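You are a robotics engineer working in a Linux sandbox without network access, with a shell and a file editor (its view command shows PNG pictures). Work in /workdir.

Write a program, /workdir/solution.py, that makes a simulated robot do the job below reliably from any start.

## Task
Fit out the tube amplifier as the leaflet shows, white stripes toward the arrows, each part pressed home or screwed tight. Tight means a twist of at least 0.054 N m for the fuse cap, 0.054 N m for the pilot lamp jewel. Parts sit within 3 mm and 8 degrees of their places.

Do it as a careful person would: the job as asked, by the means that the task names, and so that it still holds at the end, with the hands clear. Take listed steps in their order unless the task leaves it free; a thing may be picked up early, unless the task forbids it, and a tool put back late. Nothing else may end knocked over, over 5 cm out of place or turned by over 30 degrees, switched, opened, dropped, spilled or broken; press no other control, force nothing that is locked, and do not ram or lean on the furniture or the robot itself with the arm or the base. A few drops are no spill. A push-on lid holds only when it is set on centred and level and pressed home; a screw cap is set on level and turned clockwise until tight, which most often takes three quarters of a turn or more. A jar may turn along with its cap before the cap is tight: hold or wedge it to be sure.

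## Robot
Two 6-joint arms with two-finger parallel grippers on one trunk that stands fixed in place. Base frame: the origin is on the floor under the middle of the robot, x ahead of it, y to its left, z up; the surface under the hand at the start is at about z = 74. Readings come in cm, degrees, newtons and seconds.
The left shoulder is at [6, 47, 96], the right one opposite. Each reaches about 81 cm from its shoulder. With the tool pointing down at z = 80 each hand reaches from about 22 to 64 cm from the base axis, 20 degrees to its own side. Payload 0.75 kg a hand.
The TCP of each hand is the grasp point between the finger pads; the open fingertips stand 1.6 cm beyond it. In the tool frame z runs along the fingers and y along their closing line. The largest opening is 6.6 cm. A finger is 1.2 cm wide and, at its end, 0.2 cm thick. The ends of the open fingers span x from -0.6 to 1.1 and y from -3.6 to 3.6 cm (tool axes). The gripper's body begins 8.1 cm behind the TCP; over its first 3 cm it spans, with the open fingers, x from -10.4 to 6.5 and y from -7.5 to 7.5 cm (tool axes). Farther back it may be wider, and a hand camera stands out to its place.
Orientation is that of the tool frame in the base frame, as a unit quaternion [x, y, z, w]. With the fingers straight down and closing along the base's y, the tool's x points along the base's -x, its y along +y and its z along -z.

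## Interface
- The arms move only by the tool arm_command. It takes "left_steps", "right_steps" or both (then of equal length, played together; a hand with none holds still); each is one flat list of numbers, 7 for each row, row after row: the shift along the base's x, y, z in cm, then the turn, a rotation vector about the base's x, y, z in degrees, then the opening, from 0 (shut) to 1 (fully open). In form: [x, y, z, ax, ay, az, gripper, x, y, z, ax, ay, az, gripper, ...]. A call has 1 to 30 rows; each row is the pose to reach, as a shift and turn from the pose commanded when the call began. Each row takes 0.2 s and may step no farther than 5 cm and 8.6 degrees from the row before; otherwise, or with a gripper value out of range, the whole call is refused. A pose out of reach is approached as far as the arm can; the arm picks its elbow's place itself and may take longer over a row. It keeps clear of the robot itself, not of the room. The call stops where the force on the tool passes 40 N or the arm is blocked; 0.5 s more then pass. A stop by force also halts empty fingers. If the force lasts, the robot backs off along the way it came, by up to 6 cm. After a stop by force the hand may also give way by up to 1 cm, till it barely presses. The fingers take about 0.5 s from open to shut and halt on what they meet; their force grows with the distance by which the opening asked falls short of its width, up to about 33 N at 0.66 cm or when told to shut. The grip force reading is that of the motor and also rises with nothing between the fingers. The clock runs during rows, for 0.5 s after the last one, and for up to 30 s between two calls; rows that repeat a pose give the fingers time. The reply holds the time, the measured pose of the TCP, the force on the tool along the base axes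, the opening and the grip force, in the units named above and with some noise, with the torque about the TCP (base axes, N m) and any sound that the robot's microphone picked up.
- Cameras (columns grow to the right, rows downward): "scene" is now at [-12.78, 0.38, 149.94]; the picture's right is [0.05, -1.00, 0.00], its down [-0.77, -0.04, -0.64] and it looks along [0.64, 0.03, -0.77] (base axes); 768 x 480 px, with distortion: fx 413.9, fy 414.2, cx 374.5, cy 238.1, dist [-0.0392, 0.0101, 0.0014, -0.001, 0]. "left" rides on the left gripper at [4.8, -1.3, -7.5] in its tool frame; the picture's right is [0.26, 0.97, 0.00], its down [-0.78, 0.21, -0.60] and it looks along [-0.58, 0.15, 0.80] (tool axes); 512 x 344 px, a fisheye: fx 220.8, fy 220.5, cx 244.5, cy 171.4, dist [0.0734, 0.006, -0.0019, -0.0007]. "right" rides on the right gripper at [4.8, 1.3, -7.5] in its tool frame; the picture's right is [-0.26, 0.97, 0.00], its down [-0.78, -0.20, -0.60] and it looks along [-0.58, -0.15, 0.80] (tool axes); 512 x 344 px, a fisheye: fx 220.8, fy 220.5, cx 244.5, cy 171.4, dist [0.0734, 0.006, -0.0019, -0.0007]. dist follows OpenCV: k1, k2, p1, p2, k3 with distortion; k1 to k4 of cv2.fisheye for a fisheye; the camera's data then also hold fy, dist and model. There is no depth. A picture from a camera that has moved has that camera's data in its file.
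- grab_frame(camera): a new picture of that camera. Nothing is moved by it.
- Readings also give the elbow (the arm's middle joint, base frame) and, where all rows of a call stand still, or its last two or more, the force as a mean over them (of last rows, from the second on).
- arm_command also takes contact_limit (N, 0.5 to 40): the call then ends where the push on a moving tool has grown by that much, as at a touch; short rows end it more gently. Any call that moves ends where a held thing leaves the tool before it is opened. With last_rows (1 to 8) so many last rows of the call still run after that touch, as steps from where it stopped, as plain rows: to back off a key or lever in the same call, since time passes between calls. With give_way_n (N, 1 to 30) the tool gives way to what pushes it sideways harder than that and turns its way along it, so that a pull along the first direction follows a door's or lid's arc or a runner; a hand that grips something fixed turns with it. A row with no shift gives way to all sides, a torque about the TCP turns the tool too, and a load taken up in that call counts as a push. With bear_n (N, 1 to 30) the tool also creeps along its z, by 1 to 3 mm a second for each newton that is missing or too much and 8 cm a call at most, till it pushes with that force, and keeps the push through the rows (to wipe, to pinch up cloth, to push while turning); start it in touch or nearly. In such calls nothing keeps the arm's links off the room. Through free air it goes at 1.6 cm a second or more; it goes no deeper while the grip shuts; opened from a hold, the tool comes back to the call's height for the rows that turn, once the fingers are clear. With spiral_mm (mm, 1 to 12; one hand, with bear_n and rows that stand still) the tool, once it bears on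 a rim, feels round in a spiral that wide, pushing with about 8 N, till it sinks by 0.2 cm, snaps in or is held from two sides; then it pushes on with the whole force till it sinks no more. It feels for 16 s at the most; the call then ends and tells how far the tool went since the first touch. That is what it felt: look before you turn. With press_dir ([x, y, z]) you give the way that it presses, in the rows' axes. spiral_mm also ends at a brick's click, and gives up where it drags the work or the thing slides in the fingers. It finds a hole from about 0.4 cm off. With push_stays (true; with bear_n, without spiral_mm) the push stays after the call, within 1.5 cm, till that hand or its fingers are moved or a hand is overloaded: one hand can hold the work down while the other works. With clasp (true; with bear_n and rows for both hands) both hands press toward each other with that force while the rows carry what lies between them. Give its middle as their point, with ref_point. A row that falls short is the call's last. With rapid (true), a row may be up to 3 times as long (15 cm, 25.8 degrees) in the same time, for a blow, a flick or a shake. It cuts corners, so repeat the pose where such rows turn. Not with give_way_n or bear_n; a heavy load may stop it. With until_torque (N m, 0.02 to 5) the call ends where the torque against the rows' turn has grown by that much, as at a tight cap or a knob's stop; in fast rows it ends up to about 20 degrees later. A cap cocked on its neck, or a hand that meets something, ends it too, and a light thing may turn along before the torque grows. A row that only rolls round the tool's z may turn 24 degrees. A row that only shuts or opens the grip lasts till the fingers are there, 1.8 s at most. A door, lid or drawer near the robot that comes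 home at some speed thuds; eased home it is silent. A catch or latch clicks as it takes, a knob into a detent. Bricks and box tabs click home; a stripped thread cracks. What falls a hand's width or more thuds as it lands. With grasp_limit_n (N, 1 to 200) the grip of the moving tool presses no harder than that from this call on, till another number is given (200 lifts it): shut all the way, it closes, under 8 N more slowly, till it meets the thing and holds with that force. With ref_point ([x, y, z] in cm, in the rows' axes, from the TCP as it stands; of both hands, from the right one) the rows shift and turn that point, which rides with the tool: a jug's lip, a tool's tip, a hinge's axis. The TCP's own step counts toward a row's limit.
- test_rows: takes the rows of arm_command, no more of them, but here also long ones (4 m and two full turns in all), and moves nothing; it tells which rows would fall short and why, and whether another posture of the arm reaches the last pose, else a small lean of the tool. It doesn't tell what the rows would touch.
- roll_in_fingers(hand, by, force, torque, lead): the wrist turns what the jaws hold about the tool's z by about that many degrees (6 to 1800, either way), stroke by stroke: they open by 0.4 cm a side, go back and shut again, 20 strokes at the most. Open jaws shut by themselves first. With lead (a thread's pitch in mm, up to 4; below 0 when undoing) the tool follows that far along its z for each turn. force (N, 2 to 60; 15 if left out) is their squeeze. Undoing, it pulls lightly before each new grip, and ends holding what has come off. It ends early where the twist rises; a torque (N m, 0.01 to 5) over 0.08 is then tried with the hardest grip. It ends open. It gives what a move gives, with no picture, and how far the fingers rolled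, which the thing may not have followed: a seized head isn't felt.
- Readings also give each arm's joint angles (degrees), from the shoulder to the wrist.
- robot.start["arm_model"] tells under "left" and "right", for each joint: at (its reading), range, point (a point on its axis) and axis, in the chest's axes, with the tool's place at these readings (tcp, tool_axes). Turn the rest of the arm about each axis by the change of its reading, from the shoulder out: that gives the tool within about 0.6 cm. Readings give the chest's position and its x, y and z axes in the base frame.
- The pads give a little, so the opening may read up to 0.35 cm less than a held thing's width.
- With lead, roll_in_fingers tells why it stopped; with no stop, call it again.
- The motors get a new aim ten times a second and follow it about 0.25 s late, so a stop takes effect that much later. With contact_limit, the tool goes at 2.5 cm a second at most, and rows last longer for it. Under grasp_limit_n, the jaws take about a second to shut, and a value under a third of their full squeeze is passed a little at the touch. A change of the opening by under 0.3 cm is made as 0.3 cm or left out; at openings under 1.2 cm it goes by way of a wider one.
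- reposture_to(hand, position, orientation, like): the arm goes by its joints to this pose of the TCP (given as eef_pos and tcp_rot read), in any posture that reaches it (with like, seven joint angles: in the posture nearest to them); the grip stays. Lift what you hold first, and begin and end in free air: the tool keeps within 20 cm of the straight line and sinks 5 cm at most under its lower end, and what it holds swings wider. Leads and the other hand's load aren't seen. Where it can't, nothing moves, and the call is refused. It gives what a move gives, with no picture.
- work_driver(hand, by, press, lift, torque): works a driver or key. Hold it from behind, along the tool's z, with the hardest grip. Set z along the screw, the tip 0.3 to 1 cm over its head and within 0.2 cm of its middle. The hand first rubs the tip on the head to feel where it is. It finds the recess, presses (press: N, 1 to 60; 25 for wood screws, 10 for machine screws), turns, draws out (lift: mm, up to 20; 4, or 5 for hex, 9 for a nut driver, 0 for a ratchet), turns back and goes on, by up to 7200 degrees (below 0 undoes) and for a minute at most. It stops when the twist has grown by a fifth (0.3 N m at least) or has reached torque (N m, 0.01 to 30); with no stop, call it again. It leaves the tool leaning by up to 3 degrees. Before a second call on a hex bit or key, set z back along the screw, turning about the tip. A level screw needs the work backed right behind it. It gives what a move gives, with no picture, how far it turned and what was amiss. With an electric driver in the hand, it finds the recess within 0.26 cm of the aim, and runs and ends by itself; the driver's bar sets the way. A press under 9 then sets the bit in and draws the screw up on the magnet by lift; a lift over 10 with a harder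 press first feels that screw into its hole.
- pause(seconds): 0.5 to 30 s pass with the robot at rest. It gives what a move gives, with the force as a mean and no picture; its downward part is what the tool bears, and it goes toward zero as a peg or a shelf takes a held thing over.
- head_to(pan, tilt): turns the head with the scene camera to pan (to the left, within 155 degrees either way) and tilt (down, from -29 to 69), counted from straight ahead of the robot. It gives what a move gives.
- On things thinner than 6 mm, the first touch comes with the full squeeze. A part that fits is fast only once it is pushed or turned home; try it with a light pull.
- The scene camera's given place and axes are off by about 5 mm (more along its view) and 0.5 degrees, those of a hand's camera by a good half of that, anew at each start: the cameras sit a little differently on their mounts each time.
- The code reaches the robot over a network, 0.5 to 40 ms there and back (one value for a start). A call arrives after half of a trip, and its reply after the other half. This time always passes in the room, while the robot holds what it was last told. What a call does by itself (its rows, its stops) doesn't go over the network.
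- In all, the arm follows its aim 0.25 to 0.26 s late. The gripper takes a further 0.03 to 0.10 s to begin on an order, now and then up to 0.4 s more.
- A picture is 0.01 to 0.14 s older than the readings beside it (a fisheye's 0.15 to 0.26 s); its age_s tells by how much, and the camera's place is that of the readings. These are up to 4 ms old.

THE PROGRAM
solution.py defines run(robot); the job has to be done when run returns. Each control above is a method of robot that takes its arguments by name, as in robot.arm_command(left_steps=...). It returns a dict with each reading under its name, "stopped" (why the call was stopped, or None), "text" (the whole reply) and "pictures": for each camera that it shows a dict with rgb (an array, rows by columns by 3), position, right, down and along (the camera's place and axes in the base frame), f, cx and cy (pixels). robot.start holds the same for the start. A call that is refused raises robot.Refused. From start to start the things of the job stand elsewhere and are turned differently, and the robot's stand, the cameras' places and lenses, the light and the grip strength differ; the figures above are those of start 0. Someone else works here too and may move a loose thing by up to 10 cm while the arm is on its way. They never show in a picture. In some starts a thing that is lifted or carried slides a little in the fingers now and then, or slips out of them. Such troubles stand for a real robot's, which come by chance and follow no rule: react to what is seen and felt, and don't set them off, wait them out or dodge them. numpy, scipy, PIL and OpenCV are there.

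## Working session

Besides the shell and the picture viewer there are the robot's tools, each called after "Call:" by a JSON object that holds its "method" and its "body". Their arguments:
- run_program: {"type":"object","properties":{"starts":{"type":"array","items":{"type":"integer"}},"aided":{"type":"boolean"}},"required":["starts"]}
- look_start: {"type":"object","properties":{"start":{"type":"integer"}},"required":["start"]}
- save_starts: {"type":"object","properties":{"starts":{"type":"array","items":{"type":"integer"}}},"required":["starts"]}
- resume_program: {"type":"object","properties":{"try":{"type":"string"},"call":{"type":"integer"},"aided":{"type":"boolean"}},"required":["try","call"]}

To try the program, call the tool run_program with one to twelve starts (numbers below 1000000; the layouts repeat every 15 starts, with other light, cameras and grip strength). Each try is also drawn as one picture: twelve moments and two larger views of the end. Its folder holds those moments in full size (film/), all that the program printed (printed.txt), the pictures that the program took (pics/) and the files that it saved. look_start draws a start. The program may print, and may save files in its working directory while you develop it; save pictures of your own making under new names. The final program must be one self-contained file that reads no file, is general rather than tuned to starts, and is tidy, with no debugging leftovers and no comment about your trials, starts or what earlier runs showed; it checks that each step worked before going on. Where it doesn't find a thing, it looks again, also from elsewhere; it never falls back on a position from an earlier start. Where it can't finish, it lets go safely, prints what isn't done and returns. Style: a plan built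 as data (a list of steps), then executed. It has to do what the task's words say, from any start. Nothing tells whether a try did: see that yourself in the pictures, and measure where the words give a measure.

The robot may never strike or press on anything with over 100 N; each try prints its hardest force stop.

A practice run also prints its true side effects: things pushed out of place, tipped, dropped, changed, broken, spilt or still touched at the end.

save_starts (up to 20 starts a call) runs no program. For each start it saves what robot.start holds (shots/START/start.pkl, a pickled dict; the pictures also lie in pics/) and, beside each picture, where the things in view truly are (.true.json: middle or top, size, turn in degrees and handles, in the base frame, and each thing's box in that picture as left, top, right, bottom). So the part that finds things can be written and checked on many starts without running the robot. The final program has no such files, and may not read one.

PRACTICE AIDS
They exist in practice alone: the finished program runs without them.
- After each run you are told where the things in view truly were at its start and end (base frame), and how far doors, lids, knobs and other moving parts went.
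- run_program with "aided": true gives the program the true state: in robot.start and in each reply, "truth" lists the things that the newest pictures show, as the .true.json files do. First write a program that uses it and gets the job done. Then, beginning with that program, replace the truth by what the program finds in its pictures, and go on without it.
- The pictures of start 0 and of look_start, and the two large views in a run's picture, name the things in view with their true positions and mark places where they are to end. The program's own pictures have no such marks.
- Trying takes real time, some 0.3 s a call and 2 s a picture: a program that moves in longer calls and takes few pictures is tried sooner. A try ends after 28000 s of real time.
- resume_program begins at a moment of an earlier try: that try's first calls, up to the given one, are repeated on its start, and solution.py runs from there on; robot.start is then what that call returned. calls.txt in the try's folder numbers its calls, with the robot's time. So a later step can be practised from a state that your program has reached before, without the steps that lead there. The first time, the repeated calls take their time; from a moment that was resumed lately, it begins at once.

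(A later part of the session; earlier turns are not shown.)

```bash
cd /workdir && cat src/70_fitter*
```

```text
# ---------------------------------------------------------------- doing the job

PARKED = (22.0, 51.0, 105.0)
HEAD_VIEWS = [(0, 48), (18, 52), (-18, 52), (0, 38)]  # pan and tilt in degrees
CALIBRATION_VIEWS = [  # the left tool's place in the chassis frame, its heading and lean in degrees
    ((-10, -6, 15), -20, 10), ((-8, -7, 12), -55, 5), ((-4, -9, 11), -45, 35), ((-13, -6, 12), 10, 30),
    ((-16, -4, 12), -30, -10), ((-15, -6, 11), -75, 20), ((-8, -9, 9), -10, 10), ((-12, -8, 15), -35, 40)]
SEARCH_VIEWS = [((28, 34, 99), 0), ((30, 12, 99), 0), ((46, 36, 101), 0), ((48, 30, 101), -50)]  # place, heading
STRIPE_HEADINGS = rad(np.arange(-150, 151, 15))
SURE_STRIPE = 9.0  # log-odds
ASKEW = rad(6.5)  # a part whose stripe misses its arrow by more is set in anew
FAIR_COST = 20.0  # if the nearer arm's best move costs more, the other arm is considered as well
HOPS = 2 * [(0, 0), (0, 0), (-1, 0), (0, 0), (1, 0), (0, 1), (0, -1)]  # where a part is aimed, try after try
FIRM, SLID = (0.08, 0.08, 0.8), (0.45, 6.0)  # how far a part may have slid (cm) and tilted (degrees) in the fingers
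COAXING_FORCE, SEATING_FORCE, PRESS_FORCE = 15.0, 30.0, 35.0
TIGHT = 0.06  # N m: by so much the twist has to grow
SCREW_TURNS = (3.0, 7.0)  # the least and the most that the hand turns,
SCREW_SQUEEZE = (12.0, 22.0)  # and how hard it grips by then; the fingers slip at about 0.01 N m for each newton
MOST_STROKES = 240
FEELING_STEP = rad(21)  # the twist is read this often, as it rises and falls with the facets of a cap
ROLLED_OFF = 0.4  # how far the fingers may roll aside on a cap before they grip it afresh


@dataclass
class Load:
    """A part in a hand: its pose in the tool frame as first known and as last seen, and where it came from."""
    part: Part
    grip: Grip
    taken: np.ndarray
    held: np.ndarray
    origin: np.ndarray

    @property
    def foot(self):
        return self.held[:3, 3]

    def follow_stripe(self, frame, picture, others):
        """Turn what is known of the part, which has about this pose, to where a picture shows its stripe."""
        turn = self.part.sight_stripe(frame, picture, others, held=True)
        self.taken, self.held, self.origin = self.taken @ turn, self.held @ turn, self.origin @ turn


def attempt(robot, action, *arguments):
    """Carry out an action; False, with the reason printed, if it doesn't work out."""
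    try:
        action(*arguments)
    except (Trouble, robot.Refused) as trouble:
        print(f"{action.__name__}: {trouble}")
        return False
    return True


def checked(moved, arm):
    if not moved:
        raise Trouble(f"the {arm.side} arm was stopped: {arm.reply['stopped']}")


def upright(frame):
    return pose(frame[:3, 3], rot_z(yaw_of(frame)))


class Fitter:
    """The robot at the bench."""

    def __init__(self, robot):
        self.robot, self.bench = robot, Bench()
        self.arms = [Arm(robot, side) for side in SHOULDERS]
        self.head_error = np.eye(4)  # how the scene camera sits otherwise than it is said to
        self.loads = {}
        self.attempts = []  # the moves made so far for the seat in hand

    # ------------------------------------------------------------ getting about

    def other(self, arm):
        return self.arms[arm is self.arms[0]]

    def travel(self, arm, goal, opening=None):
        """Bring the tool, with what it holds, to a pose from above. The fingers move only once it has risen."""
        load, change = self.loads.get(arm), (opening or arm.opening) - arm.opening
        points = hand_points(*arm.opening + np.linspace(0, change, int(abs(change) + 1.7)))
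        if load:
            points = np.vstack([points, apply(load.held, hull_points(load.part.kind))])
        up, onward = find_way(arm, self.bench.room(load and load.part, self.other(arm)), goal, points)
        if up and abs(change) > 0.3:
            checked(arm.follow(up), arm)
            up = []
        checked(arm.follow(up + onward, 2, opening), arm)

    def lift(self, arm, height):
        checked(arm.line_to(raised(arm.tool, height), pace=0.7), arm)

    def park(self, arm):
        goal = tool_pose(np.multiply(PARKED, [1, arm.sign, 1]), 0)
        if norm(arm.tool[:3, 3] - goal[:3, 3]) > 5:
            self.travel(arm, goal)
        if arm.was_stopped:
            arm.swing_to(arm.joints)

    def clear_for(self, arm):
        self.park(self.other(arm))
        if arm.was_stopped and arm not in self.loads:
            self.park(arm)

    # ------------------------------------------------------------ looking round

    def scene(self, pan, tilt):
        self.robot.head_to(pan=pan, tilt=tilt)
        picture = Picture(self.robot.grab_frame(camera="scene")["pictures"]["scene"])
        picture.pose = picture.pose @ self.head_error
        return picture

    def set_up(self):
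        """Find the chassis, and calibrate the arms and the scene camera on it."""
        bench, views = self.bench, []
        for arm in self.arms:
            arm.swing_to(arm.joints_for(tool_pose(np.multiply(PARKED, [1, arm.sign, 1]), 0)))
        for view in HEAD_VIEWS:
            scene = self.scene(*view)
            scene_fix = find_chassis(scene)
            if scene_fix is not None:
                break
        else:
            raise Trouble("the chassis is not to be seen")
        bench.chassis = level_chassis(scene, scene_fix)
        for arm in self.arms:
            self.calibrate_arm(arm, views)
        self.head_error = inverse(scene.pose) @ bench.chassis @ scene_fix.camera

    def calibrate_arm(self, arm, views):
        """Add a hand's views of the chassis to views, if need be from higher up too, and fit the model to them."""
        bench, home, count = self.bench, arm.tool, 0
        arm.line_to(tool_pose([42, 24 * arm.sign, 99], 0, rad(15)))
        for higher, (place, heading, lean) in itertools.product((0, 3), CALIBRATION_VIEWS):
            if higher and count >= 6:
                break
            tool = tool_pose(apply(bench.chassis, np.multiply(place, [arm.sign, 1, 1]) + higher * UP),
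                             arm.sign * rad(heading), rad(lean))
            for _ in range(30):
                if arm.joints_for(tool) is None:
                    tool[:2, 3] += 0.02 * (SHOULDERS[arm.side] - tool[:3, 3])[:2]
            checked(arm.line_to(tool), arm)
            picture = arm.look()
            guess = inverse(bench.chassis) @ picture.pose
            fix = fix_on_chassis(picture, guess, 1.0, rad(3), 2.0) if count else None
            fix = fix or search_on_chassis(picture, guess)
            if fix is not None:
                views.append((arm, picture.joints, fix))
                bench.chassis, count = calibrate(views, bench.chassis), count + 1
        arm.line_to(raised(arm.tool, 4), home)
        if count < 5:
            raise Trouble(f"the {arm.side} hand's camera can't make out the chassis")

    def survey(self):
        """Look for the parts that are not fitted yet: with the head, and if need be with the hands."""
        bench = self.bench
        for arm in self.arms:
            self.park(arm)
        bench.parts = [part for part in bench.parts if part.fitted or part.kind not in LOOSE_PARTS]
        for view in HEAD_VIEWS:
            picture = self.scene(*view)
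            fix = fix_on_chassis(picture, inverse(bench.chassis) @ picture.pose, 0.3, rad(0.4), others=bench.parts)
            if fix is not None:
                picture.pose = bench.chassis @ fix.camera
            if bench.search(picture):
                return
        for arm, (place, heading) in itertools.product(self.arms, SEARCH_VIEWS):
            self.clear_for(arm)
            self.travel(arm, tool_pose(np.multiply(place, [1, arm.sign, 1]), arm.sign * rad(heading), rad(-10)))
            if bench.search(arm.look()):
                return

    def inspect(self, arm, part):
        """Look at a part from ever new sides till its stripe is found; its neighbours' are noted on the way."""
        room, (radius, low, high) = self.bench.room(), part.kind.stripe
        views = {heading: vantage(arm, room, part.place + rot_z(heading) @ [-radius - 0.1, 0, (low + high) / 2],
                                  heading, (12, 14, 16, 18, 21), (42, 52, 32, 62))
                 for heading in STRIPE_HEADINGS if part.certainty < SURE_STRIPE and heading not in part.viewed}
        views = {heading: tool for heading, tool in views.items() if tool is not None}
        while views and part.certainty < SURE_STRIPE:
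            part.viewed.append(max(views, key=part.worth_of_view))
            self.travel(arm, views.pop(part.viewed[-1]), FULL_OPENING)
            picture = arm.look()
            for other in self.bench.waiting(part.kind):
                if self.bench.locate(other, [picture], 0.3):
                    other.frame = other.frame @ other.sight_stripe(other.frame, picture, self.bench.others(other))

    # ------------------------------------------------------------ taking and holding a part

    def take(self, arm, part, grip):
        """Grip a standing part."""
        bench = self.bench
        self.travel(arm, raised(grip.tool(part.place), grip.clear), grip.opening)
        pictures = [arm.look()]
        if not bench.locate(part, pictures, 0.5):
            bench.doubt(part)
            raise Trouble(f"the {part.kind.name} is not where it was")
        tool = grip.tool(part.place)
        arm.settle(raised(tool, grip.clear - 0.5), grip.pad, across=0.25, height=0.6, tries=3)
        checked(arm.line_to(raised(tool, 1.0), pace=0.8), arm)
        pictures.append(arm.look())
        if not (bench.locate(part, pictures[1:], 0.15, 0.28) and bench.locate(part, pictures, 0.1, 0.28)):
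            raise Trouble(f"the {part.kind.name} is not between the fingers")
        tool = grip.tool(part.place)
        arm.settle(raised(tool, 0.8), grip.pad, across=0.15, height=0.45, tries=3)
        arm.lower(tool, grip.pad, step=0.45)
        arm.settle(tool, grip.pad, across=0.12, height=0.2, tries=3)
        held = self.close_on(arm, part.frame, grip)
        self.loads[arm] = Load(part, grip, held, held, upright(arm.tool @ held))

    @staticmethod
    def close_on(arm, frame, grip):
        """Shut the fingers on a part that has this pose; tells its pose in the tool frame, as they centre it."""
        arm.shut()
        if not -0.5 < arm.opening - grip.width < 0.3:
            raise Trouble(f"the fingers did not close on the {grip.kind.name}")
        held = inverse(arm.tool) @ frame
        held[1, 3] = 0.0
        held[:3, :3] = rot_vec(np.cross(held[:3, 2], held[:3, 2] * [1, 0, 1])) @ held[:3, :3]
        return held

    def fit_load(self, arm, pictures):
        """The held part's pose and how well it fits the pictures, and whether it has slid in the fingers."""
        load, across = self.loads[arm], arm.tool[:3, 1]
        kind, views = load.part.kind, [picture.carried_to(arm.tool) for picture in pictures]
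        if kind is FUSE:
            for view in views:
                view.hands = []  # the rough outline of the fingers would cover its upper cap

        def fit(held, ahead, along, tilt):
            guess = arm.tool @ held
            onward, foot = np.cross(across, guess[:3, 2]), guess[:3, 3] - apply(arm.tool, load.grip.pad)
            freedom = ([np.r_[shift, 0, 0, 0] for shift in (0.1 * across, ahead * onward, along * guess[:3, 2])]
                       + tilts(foot, rad(tilt) * across, rad(0.7) * onward))
            return fit_part(kind, guess, views, freedom, self.bench.others(load.part))

        firm = fit(load.taken, *FIRM)
        starts = [load.taken, load.held] + [load.taken @ pose(-sunk * UP) for sunk in (0.8, 1.6, 2.4)
                                            if sunk < kind.height - load.grip.height]
        slid = max((fit(held, min(0.25, kind.radius / 3), *SLID) for held in starts), key=lambda entry: entry[1])
        return (*slid, True) if slid[1] > firm[1] + 0.06 else (*firm, False)

    def view_load(self, arm):
        """See how the part lies in the hand. Tells where the chassis is seen."""
        load, pictures = self.loads[arm], [arm.look()]
        frame, score, slid = self.fit_load(arm, pictures)
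        while (slid or score < 0.3) and len(pictures) < 3:  # only what stays the same against a new background counts
            self.lift(arm, 0.6)
            pictures.append(arm.look())
            frame, score, slid = self.fit_load(arm, pictures)
        if score < 0.22:
            raise Trouble(f"the {load.part.kind.name} is not to be seen in the hand")
        load.held = inverse(arm.tool) @ frame
        if load.part.kind.stripe:
            load.follow_stripe(frame, pictures[-1], self.bench.others(load.part))
        return self.bench.chassis_in(pictures[-1])

    def let_go(self, arm):
        """Open the fingers and rise clear of the part, which stays as it stands."""
        load = self.loads.pop(arm)
        load.part.frame = upright(arm.tool @ load.held)
        arm.open_to(load.grip.opening)
        self.lift(arm, load.grip.clear)

    def enter(self, arm, hole, depth, push=0.0):
        """Lower the held part into a hole of this depth, helped by a push (N); on meeting the rim, aim anew.

        hole gives the part's pose in it from where the chassis is seen. Tells that pose.
        """
        load, chassis = self.loads[arm], self.bench.chassis
        kind = load.part.kind

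        def aim():
            tool = hole(chassis) @ inverse(load.held)
            if arm.joints_for(tool) is None or self.bench.room(load.part).clearance(tool, load.grip.width) < -0.3:
                raise Trouble(f"the {kind.name} can't be set in with this grip")
            return tool

        for _ in range(3):
            self.clear_for(arm)
            self.travel(arm, raised(aim(), depth + 2.5))
            chassis = self.view_load(arm)
            if norm(difference(aim(), arm.tool)[3:]) < rad(12):
                break
        pushes = 0
        for hop in HOPS:
            checked(arm.line_to(raised(aim(), depth + 1.6), pace=0.5), arm)
            arm.settle(raised(aim(), depth + 1.3), load.foot, across=0.2, tries=2)
            chassis = self.view_load(arm)
            tool = pose(0.13 * rot_z(load.grip.heading) @ [*hop, 0]) @ aim()
            if norm(difference(tool, arm.tool)[3:]) > rad(2):
                checked(arm.line_to(raised(tool, depth + 1.6), pace=0.5), arm)
            arm.settle(raised(tool, depth + 0.9), load.foot, tries=8)
            height = arm.lower(tool, load.foot, depth, max(0.35, depth / 10))
            leeway = 0.6 if height < depth - 0.15 else 0.25
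            if push and 0.52 * depth < height < depth + 0.1 and norm(arm.aside_of(tool, load.foot)) < leeway:
                arm.press(load.foot, push)
                height, pushes = arm.height_over(tool, load.foot), pushes + 1
            if height < 0.52 * depth and norm(arm.aside_of(tool, load.foot)) < 0.6:
                return hole(chassis)
            arm.relax()
            self.lift(arm, depth + 1.0 - height)
            if push and arm.height_over(tool, load.foot) < depth - 0.15:  # the seat holds it fast
                return hole(chassis)
            if pushes > 3:
                break
        raise Trouble(f"the {kind.name} does not find its seat")

    def put_back(self, arm):
        """Stand the held part where it came from: in its hole in the rack, or on the table."""
        load = self.loads[arm]
        depth = 0.0 if load.part.rack is None else RACK_Z - load.part.kind.stand
        self.clear_for(arm)
        if norm(apply(arm.tool, load.foot) - load.origin[:3, 3]) < 0.5 * depth:
            arm.lower(load.origin @ inverse(load.held), load.foot, depth)
        elif not (depth and attempt(self.robot, self.enter, arm, lambda _: load.origin, depth)):
            tool = load.origin @ inverse(load.taken if depth else load.held)
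            self.travel(arm, raised(tool, depth + 2))
            arm.lower(raised(tool, -0.2), load.foot)
        arm.relax()
        self.let_go(arm)
        load.part.frame[2, 3] = load.part.kind.stand
        load.part.doubt_stripe()

    def turn_in_place(self, arm, angle):
        """Turn the held part where it stands, and let go of it."""
        load = self.loads[arm]
        axis, start = pose(load.origin[:3, 3]), arm.tool
        turns = [axis @ pose(turn=rot_z(turn)) @ inverse(axis) for turn in np.linspace(0, angle, 30)]
        checked(arm.line_to(*[turn @ start for turn in turns], pace=1.4, push=2), arm)
        load.origin = turns[-1] @ load.origin
        self.put_back(arm)

    # ------------------------------------------------------------ fastening a part

    def press_home(self, arm, seat):
        """Press the held part till it snaps in. If it doesn't, draw it upright; then let it right itself."""
        load = self.loads[arm]
        kind, grip = load.part.kind, load.grip
        for failures in range(5):
            if arm.heard_snap:
                return
            if failures:
                tool = seat @ inverse(load.held)
                arm.settle(raised(tool, arm.height_over(tool, load.foot)), load.foot, tries=3)
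            if failures > 1:
                off = self.fit_load(arm, [arm.look()])[0][:3, 3] - seat[:3, 3]
                if norm(off[:2]) > 0.35 or not -0.3 < off[2] < 0.35 * (kind.rim - kind.home) + 0.15:
                    break
                frame = raised(upright(seat), 0.1)
                arm.open_to(grip.opening)
                arm.line_to(frame @ inverse(load.taken), pace=0.5)
                arm.settle(frame @ inverse(load.taken), grip.pad, across=0.1, height=0.3)
                load.held = self.close_on(arm, frame, grip)
            arm.press(load.foot, PRESS_FORCE)
        if not arm.heard_snap:
            raise Trouble(f"the {kind.name} does not snap in")

    def screw_down(self, arm, seat):
        """Turn the held part clockwise, stroke by stroke, till the fingers slip on it; False if no twist builds up."""
        load = self.loads[arm]
        load.grip.heading = yaw_of(arm.tool) + np.pi
        grip, foot, room = load.grip, seat[:3, 3] - 0.5 * load.part.kind.short * UP, self.bench.room(load.part)
        first, last = (stroke_end(arm, room, grip, foot, way) for way in (1, -1))
        start, turns, felt = 0.0, 0.0, np.zeros((0, 2))
        for stroke in range(MOST_STROKES):
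            arm.shut(np.interp(turns, SCREW_TURNS, SCREW_SQUEEZE))
            on_part, gripped, reached = abs(arm.opening - grip.width) < 0.3, arm.tool, start
            stops = np.linspace(start, last, int((start - last) / FEELING_STEP) + 2 + stroke % 2)[1:]
            for reached in stops if on_part else []:
                before = arm.tool
                moved = arm.line_to(grip.tool(foot, reached), push=3)
                turns += wrap(yaw_of(before) - yaw_of(arm.tool)) / (2 * np.pi)
                felt = np.vstack([felt, (turns, arm.twist)])
                if not moved or norm(arm.aside_of(gripped, grip.pad)) > ROLLED_OFF:
                    break
            arm.relax()
            if turns > SCREW_TURNS[0]:
                free, late = felt[felt[:, 0] < 1.2, 1], felt[felt[:, 0] > turns - 0.7, 1]
                if late.mean() - free.mean() > TIGHT:
                    return True
            if turns > SCREW_TURNS[1]:
                break
            arm.open_to(grip.opening)
            arm.line_to(*[grip.tool(foot, turn) for turn in np.arange(first, reached - 0.01, -rad(6))[::-1]])
            arm.settle(grip.tool(foot, first), grip.pad, across=0.1, height=0.12, tries=4)
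            start = first
        return False

    def see_in_seat(self, picture, part, seat):
        """Where a hand's picture shows a seat of the chassis, the part's pose in it, and whether it is there at all."""
        seen, kind = self.bench.chassis_in(picture) @ seat, part.kind
        play = rad(3 if kind.rocks else 1) * np.eye(3)[:2]
        frame, score = fit_part(kind, seen, [picture], shifts(0.04, 0.04, 0.15) + tilts(-1.4 * UP, *play),
                                self.bench.others(part), PLATE_Z + kind.rim if kind is FUSE else 0.0)
        return seen, frame, score > 0.3

    def straighten(self, arm, seat):
        """Draw the held part upright in its seat, and press it down again."""
        load = self.loads[arm]
        for _ in range(5):
            seen, frame, there = self.see_in_seat(arm.look(), load.part, seat)
            if not there or norm(frame[:2, 2]) < rad(1.2):
                return
            load.held = inverse(arm.tool) @ frame
            middle = apply(load.held, load.grip.height * UP)
            arm.settle(seen @ inverse(load.held), middle, across=0.06, tries=3)
            arm.sounds.clear()
            arm.press(middle, SEATING_FORCE)

    def sits_askew(self, arm, seat):
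        """Whether the stripe of the part that is held in its seat is seen to miss its arrow."""
        load, picture = self.loads[arm], arm.look()
        seen, frame, _ = self.see_in_seat(picture, load.part, seat)
        frame = frame @ pose(turn=rot_z(yaw_of(arm.tool @ load.held) - yaw_of(frame)))
        load.follow_stripe(frame, picture, self.bench.others(load.part))
        return abs(wrap(yaw_of(arm.tool @ load.held) - yaw_of(seen))) > ASKEW

    @staticmethod
    def pull_out(arm):
        """Draw the held part out of its seat; False if it holds fast."""
        arm.sounds.clear()
        arm.line_to(raised(arm.tool, 3.0), pace=0.3)
        arm.relax()
        return arm.heard("pop")

    def fasten(self, arm, seat):
        """Bring the held part home in a seat of the chassis; tells what is left amiss with it, if anything."""
        kind = self.loads[arm].part.kind
        for last_time in (False, False, True):
            arm.sounds.clear()
            seen = self.enter(arm, lambda chassis: chassis @ raised(seat, kind.short),
                              kind.rim - kind.home - kind.short, COAXING_FORCE * (kind.fastening == "snap"))
            if kind.fastening == "screw":
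                return None if self.screw_down(arm, seen) else "does not get tight"
            if kind.fastening == "snap":
                self.press_home(arm, seen)
            if kind.rocks:
                self.straighten(arm, seat)
            if not (kind.stripe and self.sits_askew(arm, seat)):
                return None
            if last_time or not self.pull_out(arm):
                return "sits with its stripe askew"

    def check(self, arm, part, seat):
        """See that a part sits in its seat; if the first look leaves doubt, look again from elsewhere."""
        if self.see_in_seat(arm.look(), part, seat)[2]:
            return
        for heading in rad([-45, 0, -90, 45]) * arm.sign:
            tool = vantage(arm, self.bench.room(), part.place + part.kind.height * UP, heading, (12, 15), (62, 52, 72))
            if tool is not None:
                self.clear_for(arm)
                self.travel(arm, tool)
                if self.see_in_seat(arm.look(), part, seat)[2]:
                    return
        self.bench.parts.remove(part)
        raise Trouble(f"the {part.kind.name} is not to be seen in its seat")

    # ------------------------------------------------------------ one part from start to end

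    def choose(self, kind, seat):
        """The arm and the move by which a part of this kind gets to its seat most easily."""
        bench, best = self.bench, (None, Move(np.inf, None, None, 0))
        parts = bench.waiting(kind)
        if not parts:
            raise Trouble(f"no {kind.name} is to be seen")
        for arm in sorted(self.arms, key=lambda arm: norm(SHOULDERS[arm.side] - parts[0].place)):
            if best[1].cost < FAIR_COST:
                break
            self.clear_for(arm)
            for part in parts if kind.stripe else []:
                self.inspect(arm, part)
            at_seat = grip_costs(arm, bench.room(), kind, raised(seat, kind.short)[:3, 3])
            if kind.fastening == "screw":
                at_seat = with_strokes(at_seat)
            if kind.stripe:
                at_seat = at_seat + blindness(arm, seat)
            for part in parts:
                at_part = grip_costs(arm, bench.room(part), kind, part.place) + self.misgivings(part)
                best = min(best, (arm, plan_move(part, at_part, at_seat, seat)), key=lambda entry: entry[1].cost)
        if best[0] is None:
            raise Trouble(f"no {kind.name} can be brought to its place")
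        return best

    def misgivings(self, part):
        """Costs by lean and heading for a part with a doubtful stripe, and for grips like those that failed."""
        costs = 0.5 * max(0, SURE_STRIPE - part.certainty) if part.kind.stripe else 0.0
        for place, grip in self.attempts:
            if norm(place - part.place) < 2:
                unlike = ((LEANS[:, None] - grip.lean) / rad(12)) ** 2 + (wrap(HEADINGS - grip.heading) / rad(20)) ** 2
                costs = costs + 1 + 3 * np.exp(-unlike)
        return costs

    def fetch(self, kind, seat):
        """Take a part for a seat, turning it first if need be. Tells the arm, and the yaw that it gets there."""
        for _ in range(4):
            arm, move = self.choose(kind, seat)
            self.attempts.append((move.part.place, move.grip))
            self.take(arm, move.part, move.grip)
            if not move.in_place:
                self.lift(arm, 3.0)
                return arm, yaw_of(seat) if kind.stripe else yaw_of(move.part.frame) + move.turn
            self.turn_in_place(arm, move.turn)
            self.attempts.pop()
        raise Trouble(f"the {kind.name} can't be turned to suit")

    def fit(self, kind, spot):
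        """Fit a part of a kind at a spot of the chassis."""
        chassis, home = self.bench.chassis, self.bench.chassis @ pose([*spot[:2], kind.home])
        if any(part.fitted and part.kind is kind and norm(part.place - home[:3, 3]) < 1 for part in self.bench.parts):
            raise Trouble(f"a {kind.name} sits badly in this seat already")
        arm, yaw = self.fetch(kind, home)
        load, seat = self.loads[arm], pose([*spot[:2], kind.home], rot_z(yaw - yaw_of(chassis)))
        flaw = self.fasten(arm, seat)
        self.let_go(arm)
        load.part.frame, load.part.fitted = chassis @ seat, True
        self.check(arm, load.part, seat)
        if flaw:
            raise Trouble(f"the {kind.name} {flaw}")
        self.attempts.clear()

    def free_hands(self):
        """Put back what the hands hold, and open them."""
        for arm in self.arms:
            if arm.grip == 0:
                arm.relax()
            if arm in self.loads and arm.opening > 0.5 * self.loads[arm].grip.width:
                self.lift(arm, 2)
                self.put_back(arm)
            elif arm.grip == 0:
                if arm in self.loads:
                    self.loads.pop(arm).part.doubt_stripe()
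                arm.open_to(arm.opening + 1.2)

    def recover(self):
        self.free_hands()
        self.survey()
```

```bash
cd /workdir && cat src/30_arm* src/40_room* src/80_plan*
```

```text
# ---------------------------------------------------------------- the arms

SHOULDERS = {"left": np.array([6.0, 47.0, 96.0]), "right": np.array([6.0, -47.0, 96.0])}
UPPER_ARM, FOREARM, HAND = np.array([6.0, 0.0, 30.0]), 30.0, 20.0
FULL_OPENING = 6.6
JOINT_LOW = rad([-170, -100, 22, -170, -100, -170])
JOINT_HIGH = rad([170, 68, 170, 170, 120, 170])
JITTER_ONWARD = rad([0.04, 0.08, 0.15, 0.14, 0.14, 0.2])
JITTER_BACK = rad([0.06, 0.25, 0.27, 0.18, 0.18, 0.25])
STIFFNESS = np.array([180.0, 265.0, 330.0, 50.0, 95.0, 20.0])
ERROR_SPREAD = np.r_[rad([1.5, 1, 1, 3, 3, 4]), [0.15] * 3, rad([0.3, 0.3]), [0.45] * 3, rad([0.3] * 3)]
VIEW_NOISE = np.r_[[0.04] * 3, rad([0.08, 0.12, 0.08])]


def forward(joints):
    """The tool's pose from the shoulder, for waist, shoulder, elbow, roll, pitch and tool roll."""
    upper = rot_z(joints[0]) @ rot_y(joints[1])
    fore = upper @ rot_y(joints[2])
    turn = fore @ rot_z(joints[3]) @ rot_y(joints[4]) @ rot_z(joints[5])
    return pose(upper @ UPPER_ARM + FOREARM * fore[:, 2] + HAND * turn[:, 2], turn)


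def backward(tool):
    """The joints for a tool pose from the shoulder, elbow up and wrist bent down; None out of reach."""
    wrist = tool[:3, 3] - HAND * tool[:3, 2]
    span, upper = norm(wrist), norm(UPPER_ARM)
    if not 8 < span < upper + FOREARM:
        return None
    crook = np.arctan2(UPPER_ARM[0], UPPER_ARM[2])
    bend = np.arccos((span ** 2 - upper ** 2 - FOREARM ** 2) / (2 * upper * FOREARM))
    waist = np.arctan2(wrist[1], wrist[0])
    shoulder = (np.arccos(wrist[2] / span) - crook
                - np.arctan2(FOREARM * np.sin(bend), upper + FOREARM * np.cos(bend)))
    rest = (rot_z(waist) @ rot_y(shoulder + bend + crook)).T @ tool[:3, :3]
    return np.array([waist, shoulder, bend + crook, np.arctan2(rest[1, 2], rest[0, 2]),
                     np.arccos(np.clip(rest[2, 2], -1, 1)), np.arctan2(rest[2, 1], -rest[2, 0])])


def lead(joints, way):
    """How far the aims have to lead joints that move this way (+1, -1, or 0 to rest): sag and friction."""
    upper = rot_y(joints[1])
    fore = upper @ rot_y(joints[2])
    on_elbow = 0.65 * fore[0, 2] + 0.25 * (fore @ rot_z(joints[3]) @ rot_y(joints[4]))[0, 2]
    on_shoulder = on_elbow + (upper @ UPPER_ARM)[0] / FOREARM
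    sag = np.array([0, 0.03 + 1.07 * on_shoulder, 0.73 * on_elbow - 0.13, 0, 0.07, 0])
    friction = np.array([0.13, 0.38 + 0.59 * on_shoulder, 0.25 + 0.25 * on_elbow, 0.13, 0.19, 0.15])
    return rad(way * friction - sag)


class Arm:
    """One arm. Its poses are true ones: the readings corrected by what the calibration found.

    errors holds the joints' offsets, the shoulder's shift and tilt, and the camera's shift and turn.
    aim holds the joints that are commanded (only roughly after a stop), way the direction in which each went last.
    """

    def __init__(self, robot, side):
        self.robot, self.side = robot, side
        self.sign = 1 if side == "left" else -1
        self.errors = np.zeros(len(ERROR_SPREAD))
        self.sounds, self.was_stopped = [], False
        self.take(robot.start)
        self.aim, self.way, self.grip = self.joints.copy(), np.zeros(6), FULL_OPENING
        self.mount = inverse(self.read_pose) @ Picture(robot.start["pictures"][side]).pose

    def take(self, reply):
        """Keep this arm's readings from a reply."""
        self.reply = reply
        self.read_pose = pose(reply[self.side + "_eef_pos"],
                              Rotation.from_quat(reply[self.side + "_tcp_rot"]).as_matrix())
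        self.joints = backward(pose(-SHOULDERS[self.side]) @ self.read_pose)
        if self.joints is None:
            self.joints = rad(np.delete(reply[self.side + "_joint angles"], 2))
            self.joints[[0, 3, 5]] *= -self.sign
        self.opening = reply[self.side + "_opening"]
        self.twist = -self.read_pose[:3, 2] @ reply[self.side + "_moment"]
        self.sounds += re.findall(r"heard: (.*)", reply["text"])

    def shoulder(self, errors):
        return pose(SHOULDERS[self.side] + errors[6:9], rot_vec([*errors[9:11], 0]))

    def tool_at(self, joints, errors=None):
        errors = self.errors if errors is None else errors
        return self.shoulder(errors) @ forward(joints + errors[:6])

    def camera_in_tool(self, errors=None):
        return nudged(self.mount, (self.errors if errors is None else errors)[11:])

    @property
    def tool(self):
        return self.tool_at(self.joints)

    @property
    def elbow(self):
        waist, shoulder = (self.joints + self.errors[:6])[:2]
        return apply(self.shoulder(self.errors), rot_z(waist) @ rot_y(shoulder) @ UPPER_ARM)

    def joints_for(self, tool):
        """The joint readings at which the tool has this pose; None where it can't."""
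        joints = backward(inverse(self.shoulder(self.errors)) @ tool)
        if joints is None:
            return None
        joints -= self.errors[:6]
        return joints if np.all((joints > JOINT_LOW) & (joints < JOINT_HIGH)) else None

    def effect(self, point):
        """How a point that rides with the tool shifts and turns with each joint."""
        here = self.tool @ pose(point)
        return np.array([difference(self.tool_at(self.joints + 1e-4 * axis) @ pose(point), here) / 1e-4
                         for axis in np.eye(6)]).T

    def strain(self, point):
        """How far the aims have to lead the joints for a point of the tool to bear down with one newton."""
        return -0.01 * self.effect(point)[2] / STIFFNESS

    def look(self):
        """A new picture of the hand's camera, posed by the arm's model."""
        picture = Picture(self.robot.grab_frame(camera=self.side)["pictures"][self.side])
        picture.joints, picture.tool, picture.opening = self.joints, self.tool, self.opening
        picture.pose = picture.tool @ self.camera_in_tool()
        picture.hands = [(picture.tool, picture.opening)]
        return picture

    def swing_to(self, joints):
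        """Go by the joints through free air. This also pins down which pose is commanded."""
        self.aim, self.way, self.was_stopped = joints + lead(joints, 0), np.zeros(6), False
        tool, like = forward(self.aim), np.degrees(self.aim)
        like[[0, 3, 5]] *= -self.sign
        self.take(self.robot.reposture_to(
            hand=self.side, position=(tool[:3, 3] + SHOULDERS[self.side]).tolist(),
            orientation=Rotation.from_matrix(tool[:3, :3]).as_quat().tolist(), like=np.insert(like, 2, 0).tolist()))

    def send(self, aims, rest=0, grip=None, pace=4.5, **options):
        """Drive through a list of joint aims, then rest for so many rows; False if that is cut short."""
        if grip is not None:
            self.grip = grip
        rows = []
        for start, aim in zip([self.aim, *aims], aims):
            for count in itertools.count(1):
                between = np.linspace(start, aim, count + 1)
                steps = np.array([difference(forward(b), forward(a)) for a, b in zip(between, between[1:])])
                if norm(steps[:, :3], axis=1).max() < pace and norm(steps[:, 3:], axis=1).max() < rad(8):
                    break
            rows += list(between[1:])
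        rows += rows[-1:] * rest
        for first in range(0, len(rows), 30):
            origin, numbers = forward(self.aim), []
            for self.aim in rows[first:first + 30]:
                step = difference(forward(self.aim), origin)
                numbers += [*step[:3], *np.degrees(step[3:]), np.clip(self.grip / FULL_OPENING, 0, 1)]
            self.take(self.robot.arm_command(**{self.side + "_steps": [float(v) for v in numbers]}, **options))
            if self.reply["stopped"]:
                self.aim, self.way, self.was_stopped = self.joints + lead(self.joints, 0), np.zeros(6), True
                return False
        return True

    def open_to(self, opening):
        self.send([self.aim], 3, opening)

    def shut(self, squeeze=200):
        self.send([self.aim], 3, 0, grasp_limit_n=squeeze)

    def relax(self):
        """Command the pose that the arm is in, so that it neither pushes nor creeps."""
        self.way = np.zeros(6)
        return self.send([self.joints + lead(self.joints, 0)], 1, pace=1.5)

    def line_to(self, *tools, pace=3.0, rest=2, push=0.0):
        """Move the tool in straight lines through these poses, by about pace cm a row, as far as it can reach."""
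        path, last = [], self.tool
        for tool in tools:
            step = difference(tool, last)
            count = int(max(norm(step[:3]) / pace, norm(step[3:]) / rad(min(6.5, 6 * pace)))) + 1
            path += [self.joints_for(nudged(last, step * (i + 1) / count)) for i in range(count)]
            last = tool
        return self.follow([joints for joints in path if joints is not None], rest, gently=pace < 1.5, push=push)

    def follow(self, path, rest=2, grip=None, gently=False, push=0.0):
        """Drive the joints along a path, bearing down with push newtons; gently, their slack is taken up first."""
        aims, strain = [], push * self.strain([0, 0, 0])
        for before, joints in zip([self.joints, *path], path):
            if np.any(joints != before):
                self.way = np.clip((joints - before) / rad(0.03), -1, 1)
            if gently and not aims:
                aims += [before + lead(before, 0.8 * self.way) + strain] * 2
            aims.append(joints + lead(joints, self.way) + strain)
        return self.send(aims, rest, grip)

    def step_toward(self, tool, point, across, height):
        """One step that puts a point of the tool in place while as few joints as can be have to break loose."""
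        weights = 1 / np.r_[across, across, height, rad([1.2] * 3)]
        wanted = difference(tool @ pose(point), self.tool @ pose(point)) * weights
        effect = self.effect(point) * weights[:, None]
        best = (np.inf, None)
        for chosen in itertools.product((False, True), repeat=6):
            chosen, change = np.array(chosen), np.zeros(6)
            if chosen.any():
                part = effect[:, chosen]
                change[chosen] = np.linalg.solve(part.T @ part + np.eye(chosen.sum()) / rad(3) ** 2, part.T @ wanted)
                jitter = norm(effect, axis=0) * np.where(change * self.way > 0, JITTER_ONWARD, JITTER_BACK)
                cost = np.sum((effect @ change - wanted) ** 2) + 0.7 * np.sum(jitter[chosen] ** 2)
                best = min(best, (cost, change), key=lambda entry: entry[0])
        change = best[1]
        onward, way = change * self.way >= 0, np.where(change == 0, self.way, np.sign(change))
        onward &= (change == 0) | (abs(self.way) == 1)
        self.way = way
        return self.send([np.where(onward, self.aim, self.joints + lead(self.joints, way)) + change], 2)

    def settle(self, tool, point, across=0.07, height=0.35, tries=6):
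        """Creep up on a tool pose till a point that rides with the tool is within the tolerances."""
        for attempt in range(tries):
            off = apply(self.tool, point) - apply(tool, point)
            if (norm(off[:2]) < across * (1 + 0.15 * attempt) and abs(off[2]) < height
                    and norm(difference(self.tool, tool)[3:]) < rad(1.8)):
                break
            self.step_toward(tool, point, across, height)

    def height_over(self, tool, point):
        return apply(self.tool, point)[2] - apply(tool, point)[2]

    def aside_of(self, tool, point):
        return (apply(self.tool, point) - apply(tool, point)) * [1, 1, 0]

    def lower(self, tool, point, rim=0.0, step=0.35):
        """Lower a point along the plumb line to its place, or till it is stopped; tells how high it is left.

        It is steered closely down to a rim at that height over its place; below, what it meets may guide it.
        """
        stalls, height = 0, self.height_over(tool, point)
        while height > 0.1 and stalls < 2:
            drop, aside = min(step, height), self.aside_of(tool, point)
            aside *= min(1.0, 0.2 / (norm(aside) + 1e-9)) if height < rim - 0.1 else 0.0
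            if not self.step_toward(pose(aside) @ raised(tool, height - drop), point, 0.06, 0.1):
                return self.height_over(tool, point)
            before, height = height, self.height_over(tool, point)
            on_rim = rim > 0 and abs(height - rim) < 0.25 and norm(self.aside_of(tool, point)) > 0.14
            stalls = stalls + 1 + on_rim if before - height < 0.3 * drop else 0
        return height

    def heard(self, *words):
        return any(word in sound for sound in self.sounds for word in words)

    @property
    def heard_snap(self):
        return self.heard("snap", "click")

    def press(self, point, force, step=5.0):
        """Push a point of the tool straight down, ever harder up to force (N) or till something snaps in."""
        upright = self.tool
        weights = 1 / np.r_[[0.05] * 3, rad([0.5] * 3)]
        effect = self.effect(point)
        follow = np.linalg.solve((effect.T * weights ** 2) @ effect + np.eye(6) / rad(4) ** 2, effect.T * weights ** 2)
        strain = self.strain(point)
        trim = lead(self.joints, np.sign(np.round(-follow[:, 2], 3)))
        for newtons in np.arange(step, force + 0.1, step):
            if self.heard_snap:
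                break
            sunk = raised(upright, self.height_over(upright, point))
            change = follow @ difference(sunk @ pose(point), self.tool @ pose(point))
            trim += 0.6 * change * [1, 0, 0, 1, 1, 0]
            if not self.send([self.joints + change + trim + newtons * strain], 2, pace=0.6):
                break
        self.relax()


def calibrate(views, chassis):
    """Fit the arms' errors and the chassis pose to views of the chassis: (arm, joints, fix) each."""
    arms = list(dict.fromkeys(view[0] for view in views))
    size = len(ERROR_SPREAD)
    weights = [np.linalg.cholesky(np.linalg.inv(np.linalg.inv(fix.information) + np.diag(VIEW_NOISE ** 2))).T
               for _, _, fix in views]

    def unpack(values):
        errors = {arm: values[3 + i * size:3 + (i + 1) * size] * ERROR_SPREAD for i, arm in enumerate(arms)}
        return errors, nudged(chassis, [values[0], values[1], 0, 0, 0, rad(1.5) * values[2]])

    def misfit(values):
        errors, frame = unpack(values)
        mounts = {arm: arm.camera_in_tool(errors[arm]) for arm in arms}
        return np.concatenate([values] + [
            weight @ difference(inverse(frame) @ arm.tool_at(joints, errors[arm]) @ mounts[arm], fix.camera)
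            for weight, (arm, joints, fix) in zip(weights, views)])

    start = np.concatenate([np.zeros(3)] + [arm.errors / ERROR_SPREAD for arm in arms])
    errors, frame = unpack(least_squares(misfit, start, loss="soft_l1", f_scale=2.5, ftol=1e-4).x)
    for arm in arms:
        arm.errors = errors[arm]
    return frame


# ---------------------------------------------------------------- what the hands must keep clear of

def box_points(low, high, step):
    """Points on the faces of a box."""
    grid = np.stack(np.meshgrid(*[np.linspace(a, b, int((b - a) / step) + 2) for a, b in zip(low, high)]), -1)
    grid = grid.reshape(-1, 3)
    return grid[np.any(np.isclose(grid, low) | np.isclose(grid, high), axis=1)]


def finger_surface():
    """Points on the finger on the +y side, with the fingers shut."""
    table, points = np.array(FINGER_SECTIONS)[::-1], []
    for z in (1.6, 1.1, 0.5, -0.2, -1, -1.9, -2.8, -3.8, -4.8, -5.7, -6.6):
        x0, x1, y0, y1 = (np.interp(z, table[:, 0], column) for column in table[:, 1:].T)
        points += [(x, y, z) for x in np.linspace(x0, x1, int((x1 - x0) / 0.9) + 2) for y in (y0, y1)]
    return np.array(points)


FINGER = finger_surface()
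HAND_BODY = np.vstack([box_points((-2.3, -7.7, -10), (2.3, 7.7, -7.4), 1.5),
                       box_points((2.3, -2.8, -10.5), (6.6, 2.8, -6.8), 1.5),
                       box_points((-12, -2.6, -14), (-5.5, 2.6, -9.0), 1.8),
                       box_points((-4, -4.5, -23), (4, 4.5, -10), 2.7)])
LEEWAY = np.r_[[0.25] * 2 * len(FINGER), [0.6] * len(HAND_BODY)]


def hand_points(*openings):
    finger = np.vstack([FINGER + [0, opening / 2, 0] for opening in openings])
    return np.vstack([finger, finger * [1, -1, 1], HAND_BODY])


def arm_points(arm):
    """Points on an arm's forearm and on its hand behind the fingers, and on where these get by a short rise or dip."""
    forearm = np.linspace(arm.elbow, apply(arm.tool, [0, 0, -HAND]), 11)[:, None] + box_points([-2] * 3, [2] * 3, 5)
    points = np.vstack([apply(arm.tool, HAND_BODY), *forearm])
    return np.vstack([points + rise * UP for rise in (-4, 0, 3, 6)])


def hull_points(kind):
    return np.vstack([circle(kind.radius_at(z) if z else kind.hull[0][0], z) for z in np.linspace(0, kind.height, 7)])


def outside(across, above):
    return np.where((across > 0) & (above > 0), np.hypot(across, above), np.maximum(across, above))


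FLOOR_SLACK = 0.6


class Room:
    """The obstacles: upright posts (x, y, radius, top), blocks (frame, half sizes, top) and perhaps an arm.

    bounds holds the corners of the ground that the job's things take up; other things may stand beyond.
    """

    def __init__(self, posts, blocks, bounds, arm=None):
        self.posts, self.blocks, self.bounds = np.array(posts, float).reshape(-1, 4), blocks, bounds
        self.arm = None if arm is None else cKDTree(arm_points(arm))

    def gaps(self, points):
        """How far each point is from the nearest obstacle."""
        gaps = points[:, 2] - TABLE_Z + FLOOR_SLACK
        low, high = points.min(axis=0) - 5, points.max(axis=0) + 5
        posts = self.posts[np.all((self.posts[:, :2] > low[:2]) & (self.posts[:, :2] < high[:2]), axis=1)
                           & (self.posts[:, 3] > low[2])]
        if len(posts):
            across = np.hypot(points[:, :1] - posts[:, 0], points[:, 1:2] - posts[:, 1]) - posts[:, 2]
            gaps = np.minimum(gaps, outside(across, points[:, 2:] - posts[:, 3]).min(axis=1))
        for frame, half, top in self.blocks:
            if top > low[2]:
                local = abs((points[:, :2] - frame[:2, 3]) @ frame[:2, :2]) - half
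                gaps = np.minimum(gaps, outside(outside(*local.T), points[:, 2] - top))
        if self.arm is not None:
            gaps = np.minimum(gaps, self.arm.query(points, distance_upper_bound=6)[0] - 1.2)
        return gaps

    def clearance(self, tool, opening):
        """How much room a hand has to spare."""
        return np.min(self.gaps(apply(tool, hand_points(opening))) - LEEWAY)

    def trespass(self, points):
        """How deep points reach into where a leaflet may lean (behind) or other work may lie (beside)."""
        (_, right), (back, left), height = *self.bounds, points[:, 2] - TABLE_Z
        behind = points[:, 0] - back - 2.5 - 0.25 * height
        beside = np.minimum(np.maximum(right - points[:, 1], points[:, 1] - left) - 4, 13 - height)
        return max(0.0, behind.max(), beside.max())


# ---------------------------------------------------------------- the plan
# The leaflet's steps in their order; within a step, the far seats come first.

PLAN = [
    [(POWER, OCTALS[3]), (POWER, OCTALS[2]), (POWER, OCTALS[1]), (POWER, OCTALS[0])],
    [(RECTIFIER, OCTALS[4]), (CAPACITOR, OCTALS[5]), (CAPACITOR, OCTALS[6])],
    [(FUSE, FUSE_HOLDER), (PREAMP, NOVALS[2]), (PREAMP, NOVALS[1]), (PREAMP, NOVALS[0])],
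    [(FUSE_CAP, FUSE_HOLDER), (SHIELD, NOVALS[2]), (SHIELD, NOVALS[1]), (SHIELD, NOVALS[0])],
    [(JEWEL, LAMP), (KNOB, SHAFTS[0]), (KNOB, SHAFTS[1]), (KNOB, SHAFTS[2])],
]
TRIES = 5


def execute(fitter, plan):
    """Work through the plan, up to the first step that can't be finished; tells the fittings that are left."""
    robot, left = fitter.robot, [fitting for step in plan for fitting in step]
    for step in plan:
        for fitting in step:
            for _ in range(TRIES):
                if attempt(robot, fitter.fit, *fitting):
                    left.remove(fitting)
                    break
                if not any(attempt(robot, fitter.recover) for _ in range(2)):
                    return left
        if any(fitting in left for fitting in step):
            break
    return left


def run(robot):
    fitter = Fitter(robot)
    ready = attempt(robot, fitter.set_up) and attempt(robot, fitter.survey)
    left = execute(fitter, PLAN) if ready else [fitting for step in PLAN for fitting in step]
    if ready:
        attempt(robot, fitter.free_hands)
        for arm in fitter.arms:
            attempt(robot, fitter.park, arm)
    for kind, spot in left:
        print(f"Not done: the {kind.name} at {spot[0]:.1f}, {spot[1]:.1f} cm from the middle of the chassis.")
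    if not left:
        print("All parts are fitted.")
```

```bash
cd /workdir && cat dev/e51.py dev/trace.py dev/go_on.py | head -150; ls runs | grep 057
```

```text
PLAN=[[(POWER, OCTALS[3])],[(RECTIFIER, OCTALS[4]), (CAPACITOR, OCTALS[5])],[(PREAMP, NOVALS[2]), (PREAMP, NOVALS[1]), (PREAMP, NOVALS[0])]]
_enter=Fitter.enter; _done=set()
def enter(s,arm,hole,depth,push=0.0):
    p=s.loads[arm].part
    if push and id(p) not in _done and (p.kind is not PREAMP or not any(q.fitted and q.kind is PREAMP for q in s.bench.parts)):
        _done.add(id(p)); t=pose(turn=rot_z(rad(14 if p.kind is PREAMP else 10)*(1 if len(_done)%2 else -1)))
        _enter(s,arm,lambda c:hole(c)@t,depth,push); return hole(s.bench.chassis)@t
    return _enter(s,arm,hole,depth,push)
Fitter.enter=enter

# ---- development tracing (never part of the final program)
import pickle as _pk, base64 as _b64, copy as _copy
KINDS=(POWER,RECTIFIER,CAPACITOR,PREAMP,FUSE,FUSE_CAP,SHIELD,JEWEL,KNOB)
def kind_named(n): return [k for k in KINDS if k.name==n][0]
TN={POWER:'power',RECTIFIER:'rectif',CAPACITOR:'capac',PREAMP:'preamp',SHIELD:'shield',KNOB:'knob',FUSE:'fuse',FUSE_CAP:'fuse cap',JEWEL:'jewel'}
class _P(_pk.Pickler):
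    def persistent_id(s,o):
        if isinstance(o,Kind): return ('kind',o.name)
        if isinstance(o,type) and o.__name__ in('Fitter','Bench','Part','Arm','Load','Grip','Move','Picture'): return ('class',o.__name__)
        if type(o).__name__=='_Rec': return ('robot',0)
def freeze(o):
    import io; f=io.BytesIO(); _P(f,2).dump(o); return f.getvalue()
def thaw(b,robot=None):
    import io; u=_pk.Unpickler(io.BytesIO(b))
    class U(_pk.Unpickler):
        def persistent_load(s,i): return kind_named(i[1]) if i[0]=='kind' else globals()[i[1]] if i[0]=='class' else robot
    return U(io.BytesIO(b)).load()
F=None
def snap(tag):
    for a in F.arms: a.reply={**a.reply,'pictures':{},'truth':None}
    F.robot.note('snap',(tag,freeze(F)))
import builtins as _bi
_TF=open('trace.txt','w')
def quiet(*a): _bi.print(*a,file=_TF); _TF.flush()
def print(*a,**k): _bi.print(*a,**k); quiet(*a)
def say(*a): quiet('[%d]'%F.robot.n,*a)
def truth_local(kind,near):
    """true foot place in the chassis frame, yaw, tilt"""
    T=F.robot.truth or []; c=[t for t in T if 'chassis' in t['name']]
    if c: F.true_c=pose([*c[0]['centre'][:2],PLATE_Z],rot_z(rad(c[0]['yaw'])))
    if not hasattr(F,'true_c'): return ''
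    w=apply(F.true_c,near); ts=[t for t in T if TN[kind] in t['name'] and norm(np.array(t['centre'][:2])-w[:2])<3]
    if not ts: return ''
    t=ts[0]; l=apply(inverse(F.true_c),[*t['centre'][:2],t['foot_top_z'][0]])
    return 'TRUE d %s yaw %.0f tilt %s'%(l-near,np.degrees(wrap(rad(t['yaw'])-yaw_of(F.true_c))),t['tilt'])
def _wrap(cls,name,before=None,after=None):
    old=getattr(cls,name) if cls else globals()[name]
    def new(*a,**k):
        if before: before(*a,**k)
        r=old(*a,**k)
        if after: after(r,*a,**k)
        return r
    new.__name__=name
    if cls: setattr(cls,name,new)
    else: globals()[name]=new
FITS=[]; FIXES=[]
def _init(r,s,robot):
    global F; F=s
def loc(frame,C=None):
    L=inverse(F.bench.chassis if C is None else C)@frame
    return '%s yaw %.1f tilt %s'%(L[:3,3],np.degrees(yaw_of(L)),np.degrees(L[:2,2]).round(1))
def _fit(s,kind,spot): say('=====',kind.name,spot[:2]); snap(('fit',kind.name,spot))
def _choose(r,s,kind,seat):
    a,m=r; g=m.grip; say('choose',a.side,m.part.place,'cost %.1f h %.1f lean %.0f head %.0f turn %.0f'%(m.cost,g.height,*np.degrees([g.lean,g.heading,m.turn])),'sure %.1f views %d'%(m.part.certainty,len(m.part.viewed)) if kind.stripe else '','TWIST'*m.in_place)
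def _locate(r,s,part,pictures,spread,*a):
    if spread==0.3: return
    L=inverse(s.chassis)@part.frame; say(' locate',len(pictures),r,'%.2f'%FITS[-1][1],part.place[:2],truth_local(part.kind,L[:3,3]))
    F.robot.note('locate',(part.kind.name,part.frame,r,FITS[-1][1]))
def _stripe(r,s,frame,p,others,held=False):
    if s in [l.part for l in F.loads.values()]: say('  stripe %.0f turn %.0f sure %.1f'%(np.degrees(wrap(yaw_of(frame@r)-yaw_of(F.bench.chassis))),np.degrees(yaw_of(r)),s.certainty))
    F.robot.note('stripe',(s.kind.name,frame,r,[(o.kind.name,o.frame) for o in others]))
def _view(r,s,arm,**kw):
    l=s.loads[arm]; W=arm.tool@l.held; L=inverse(r)@W; fs=FITS[s.nfits:]
    say(' view fits',' '.join('%.2f'%f[1] for f in fs),'own'*(len(fs)>2),'moved',W[:3,3]-apply(arm.tool,s.first[:3,3]),'marks',FIXES[-1] and FIXES[-1].marks,'at',loc(W,r),truth_local(l.part.kind,L[:3,3]))
    F.robot.note('view',(l.part.kind.name,W,arm.tool@l.taken,r,FITS[-2][:2],FITS[-1][:2]))
def _lower(r,a,tool,point,*x,**k): say(' lower h %.2f off'%r,(apply(a.tool,point)-apply(tool,point))[:2],'rot',np.degrees(difference(a.tool,tool)[3:]).round(1),'F',a.reply[a.side+'_wrist_force'])
def _press(r,a,point,*x,**k): say(' pressed',loc(a.tool@F.loads[a].held),a.sounds)
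def _check(r,s,pic,part,seat):
    W,S,sc=FITS[-1][0],GUESS[-1],FITS[-1][1]
    if s.loads: return say(' rocks fit %.2f'%sc,W[:3,3]-S[:3,3],'tilt',np.degrees(W[:2,2]),'marks',FIXES[-1] and FIXES[-1].marks,truth_local(part.kind,seat[:3,3]))
    say(' END fit %.2f'%sc,W[:3,3]-S[:3,3],'tilt %.1f'%np.degrees(norm(W[:2,2])),'marks',FIXES[-1] and FIXES[-1].marks,truth_local(part.kind,apply(inverse(s.bench.chassis),part.place)))
    F.robot.note('check',(part.kind.name,W,S,sc))
def _took(r,s,arm,part,grip):
    s.first=s.loads[arm].held; say(' took opening %.2f of %.2f'%(arm.opening,grip.width),'pad off',apply(arm.tool,grip.pad)-part.place-grip.height*UP)
TW=[]
def _line(r,a,*tools,**k):
    if k.get('push')==3:
        l=F.loads[a]; TW.append((a.twist,a.opening,apply(a.tool,l.grip.pad)-apply(tools[-1],l.grip.pad),r))
def _relax(a):
    if TW:
        say('  stroke head %.0f twist %.3f'%(np.degrees(wrap(yaw_of(a.tool)+np.pi)),np.mean([t[0] for t in TW])),[int(t[0]*1000) for t in TW],'open',TW[-1][1],'pad off',TW[-1][2],'' if all(t[3] for t in TW) else 'STOP'); TW.clear()
_wrap(Arm,'relax',_relax)
GUESS=[]; PICS=[None]
_wrap(Fitter,'__init__',None,_init); _wrap(Fitter,'fit',_fit); _wrap(Fitter,'choose',None,_choose); _wrap(Bench,'locate',None,_locate)
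_wrap(None,'fit_part',lambda k,g,p,*a,**kw:(GUESS.append(g),PICS.__setitem__(0,p)),lambda r,*a,**k:FITS.append(r)); _wrap(None,'fix_on_chassis',None,lambda r,*a,**k:FIXES.append(r)); _wrap(Part,'sight_stripe',None,_stripe)
_wrap(Fitter,'view_load',lambda s,*a,**k:setattr(s,'nfits',len(FITS)),_view); _wrap(Arm,'lower',None,_lower); _wrap(Arm,'press',None,_press); _wrap(Fitter,'see_in_seat',None,_check)
_wrap(Fitter,'take',None,_took); _wrap(Arm,'line_to',None,_line); _wrap(Fitter,'recover',lambda s:snap(('recover',)))
_wrap(Fitter,'put_back',lambda s,a:say('put back'))
_wrap(Fitter,'survey',None,lambda r,s:say('survey',len(s.bench.parts),s.bench.chassis[:2,3],[(p.kind.name[:6],p.place[:2].round(1).tolist()) for p in s.bench.parts if p.kind in LOOSE_PARTS and not p.fitted]))
_wrap(Arm,'look',None,lambda r,a:(setattr(r,'n',F.robot.n),F.robot.note('look',(a.side,r.pose,r.hands))))
def resumed(robot):
    global F; F=thaw(_b64.b64decode(min(STATES,key=lambda e:norm(np.array(e[0])-np.r_[robot.start['left_eef_pos'],robot.start['right_eef_pos']]))[1]),robot)
    for a in F.arms: a.take(robot.start)
    return F
def rest_of_plan(f): return [[(k,s) for k,s in st if not any(p.fitted and p.kind is k and norm(apply(inverse(f.bench.chassis),p.place)[:2]-s[:2])<1 for p in f.bench.parts)] for st in PLAN]
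def _askew(r,s,arm,seat):
    l=s.loads[arm]; t=' ASKEW? %s %.1f %s'%(r,np.degrees(wrap(yaw_of(arm.tool@l.held)-yaw_of(s.bench.chassis))),truth_local(l.part.kind,seat[:3,3])); say(t)
    if r: print(l.part.kind.name,t)
_wrap(Fitter,'sits_askew',None,_askew)
_po=Fitter.pull_out
def _pull(arm):
    z=arm.tool[2,3]; r=_po(arm); print(' pull',r,'rose %.1f'%(arm.tool[2,3]-z),arm.sounds); return r
Fitter.pull_out=staticmethod(_pull)

_execute=execute
def execute(fitter,plan):
    return [f for st in plan for f in _execute(fitter,[st])]
057_start143
057_start145
057_start147
057_start149
057_start150
057_start152
```

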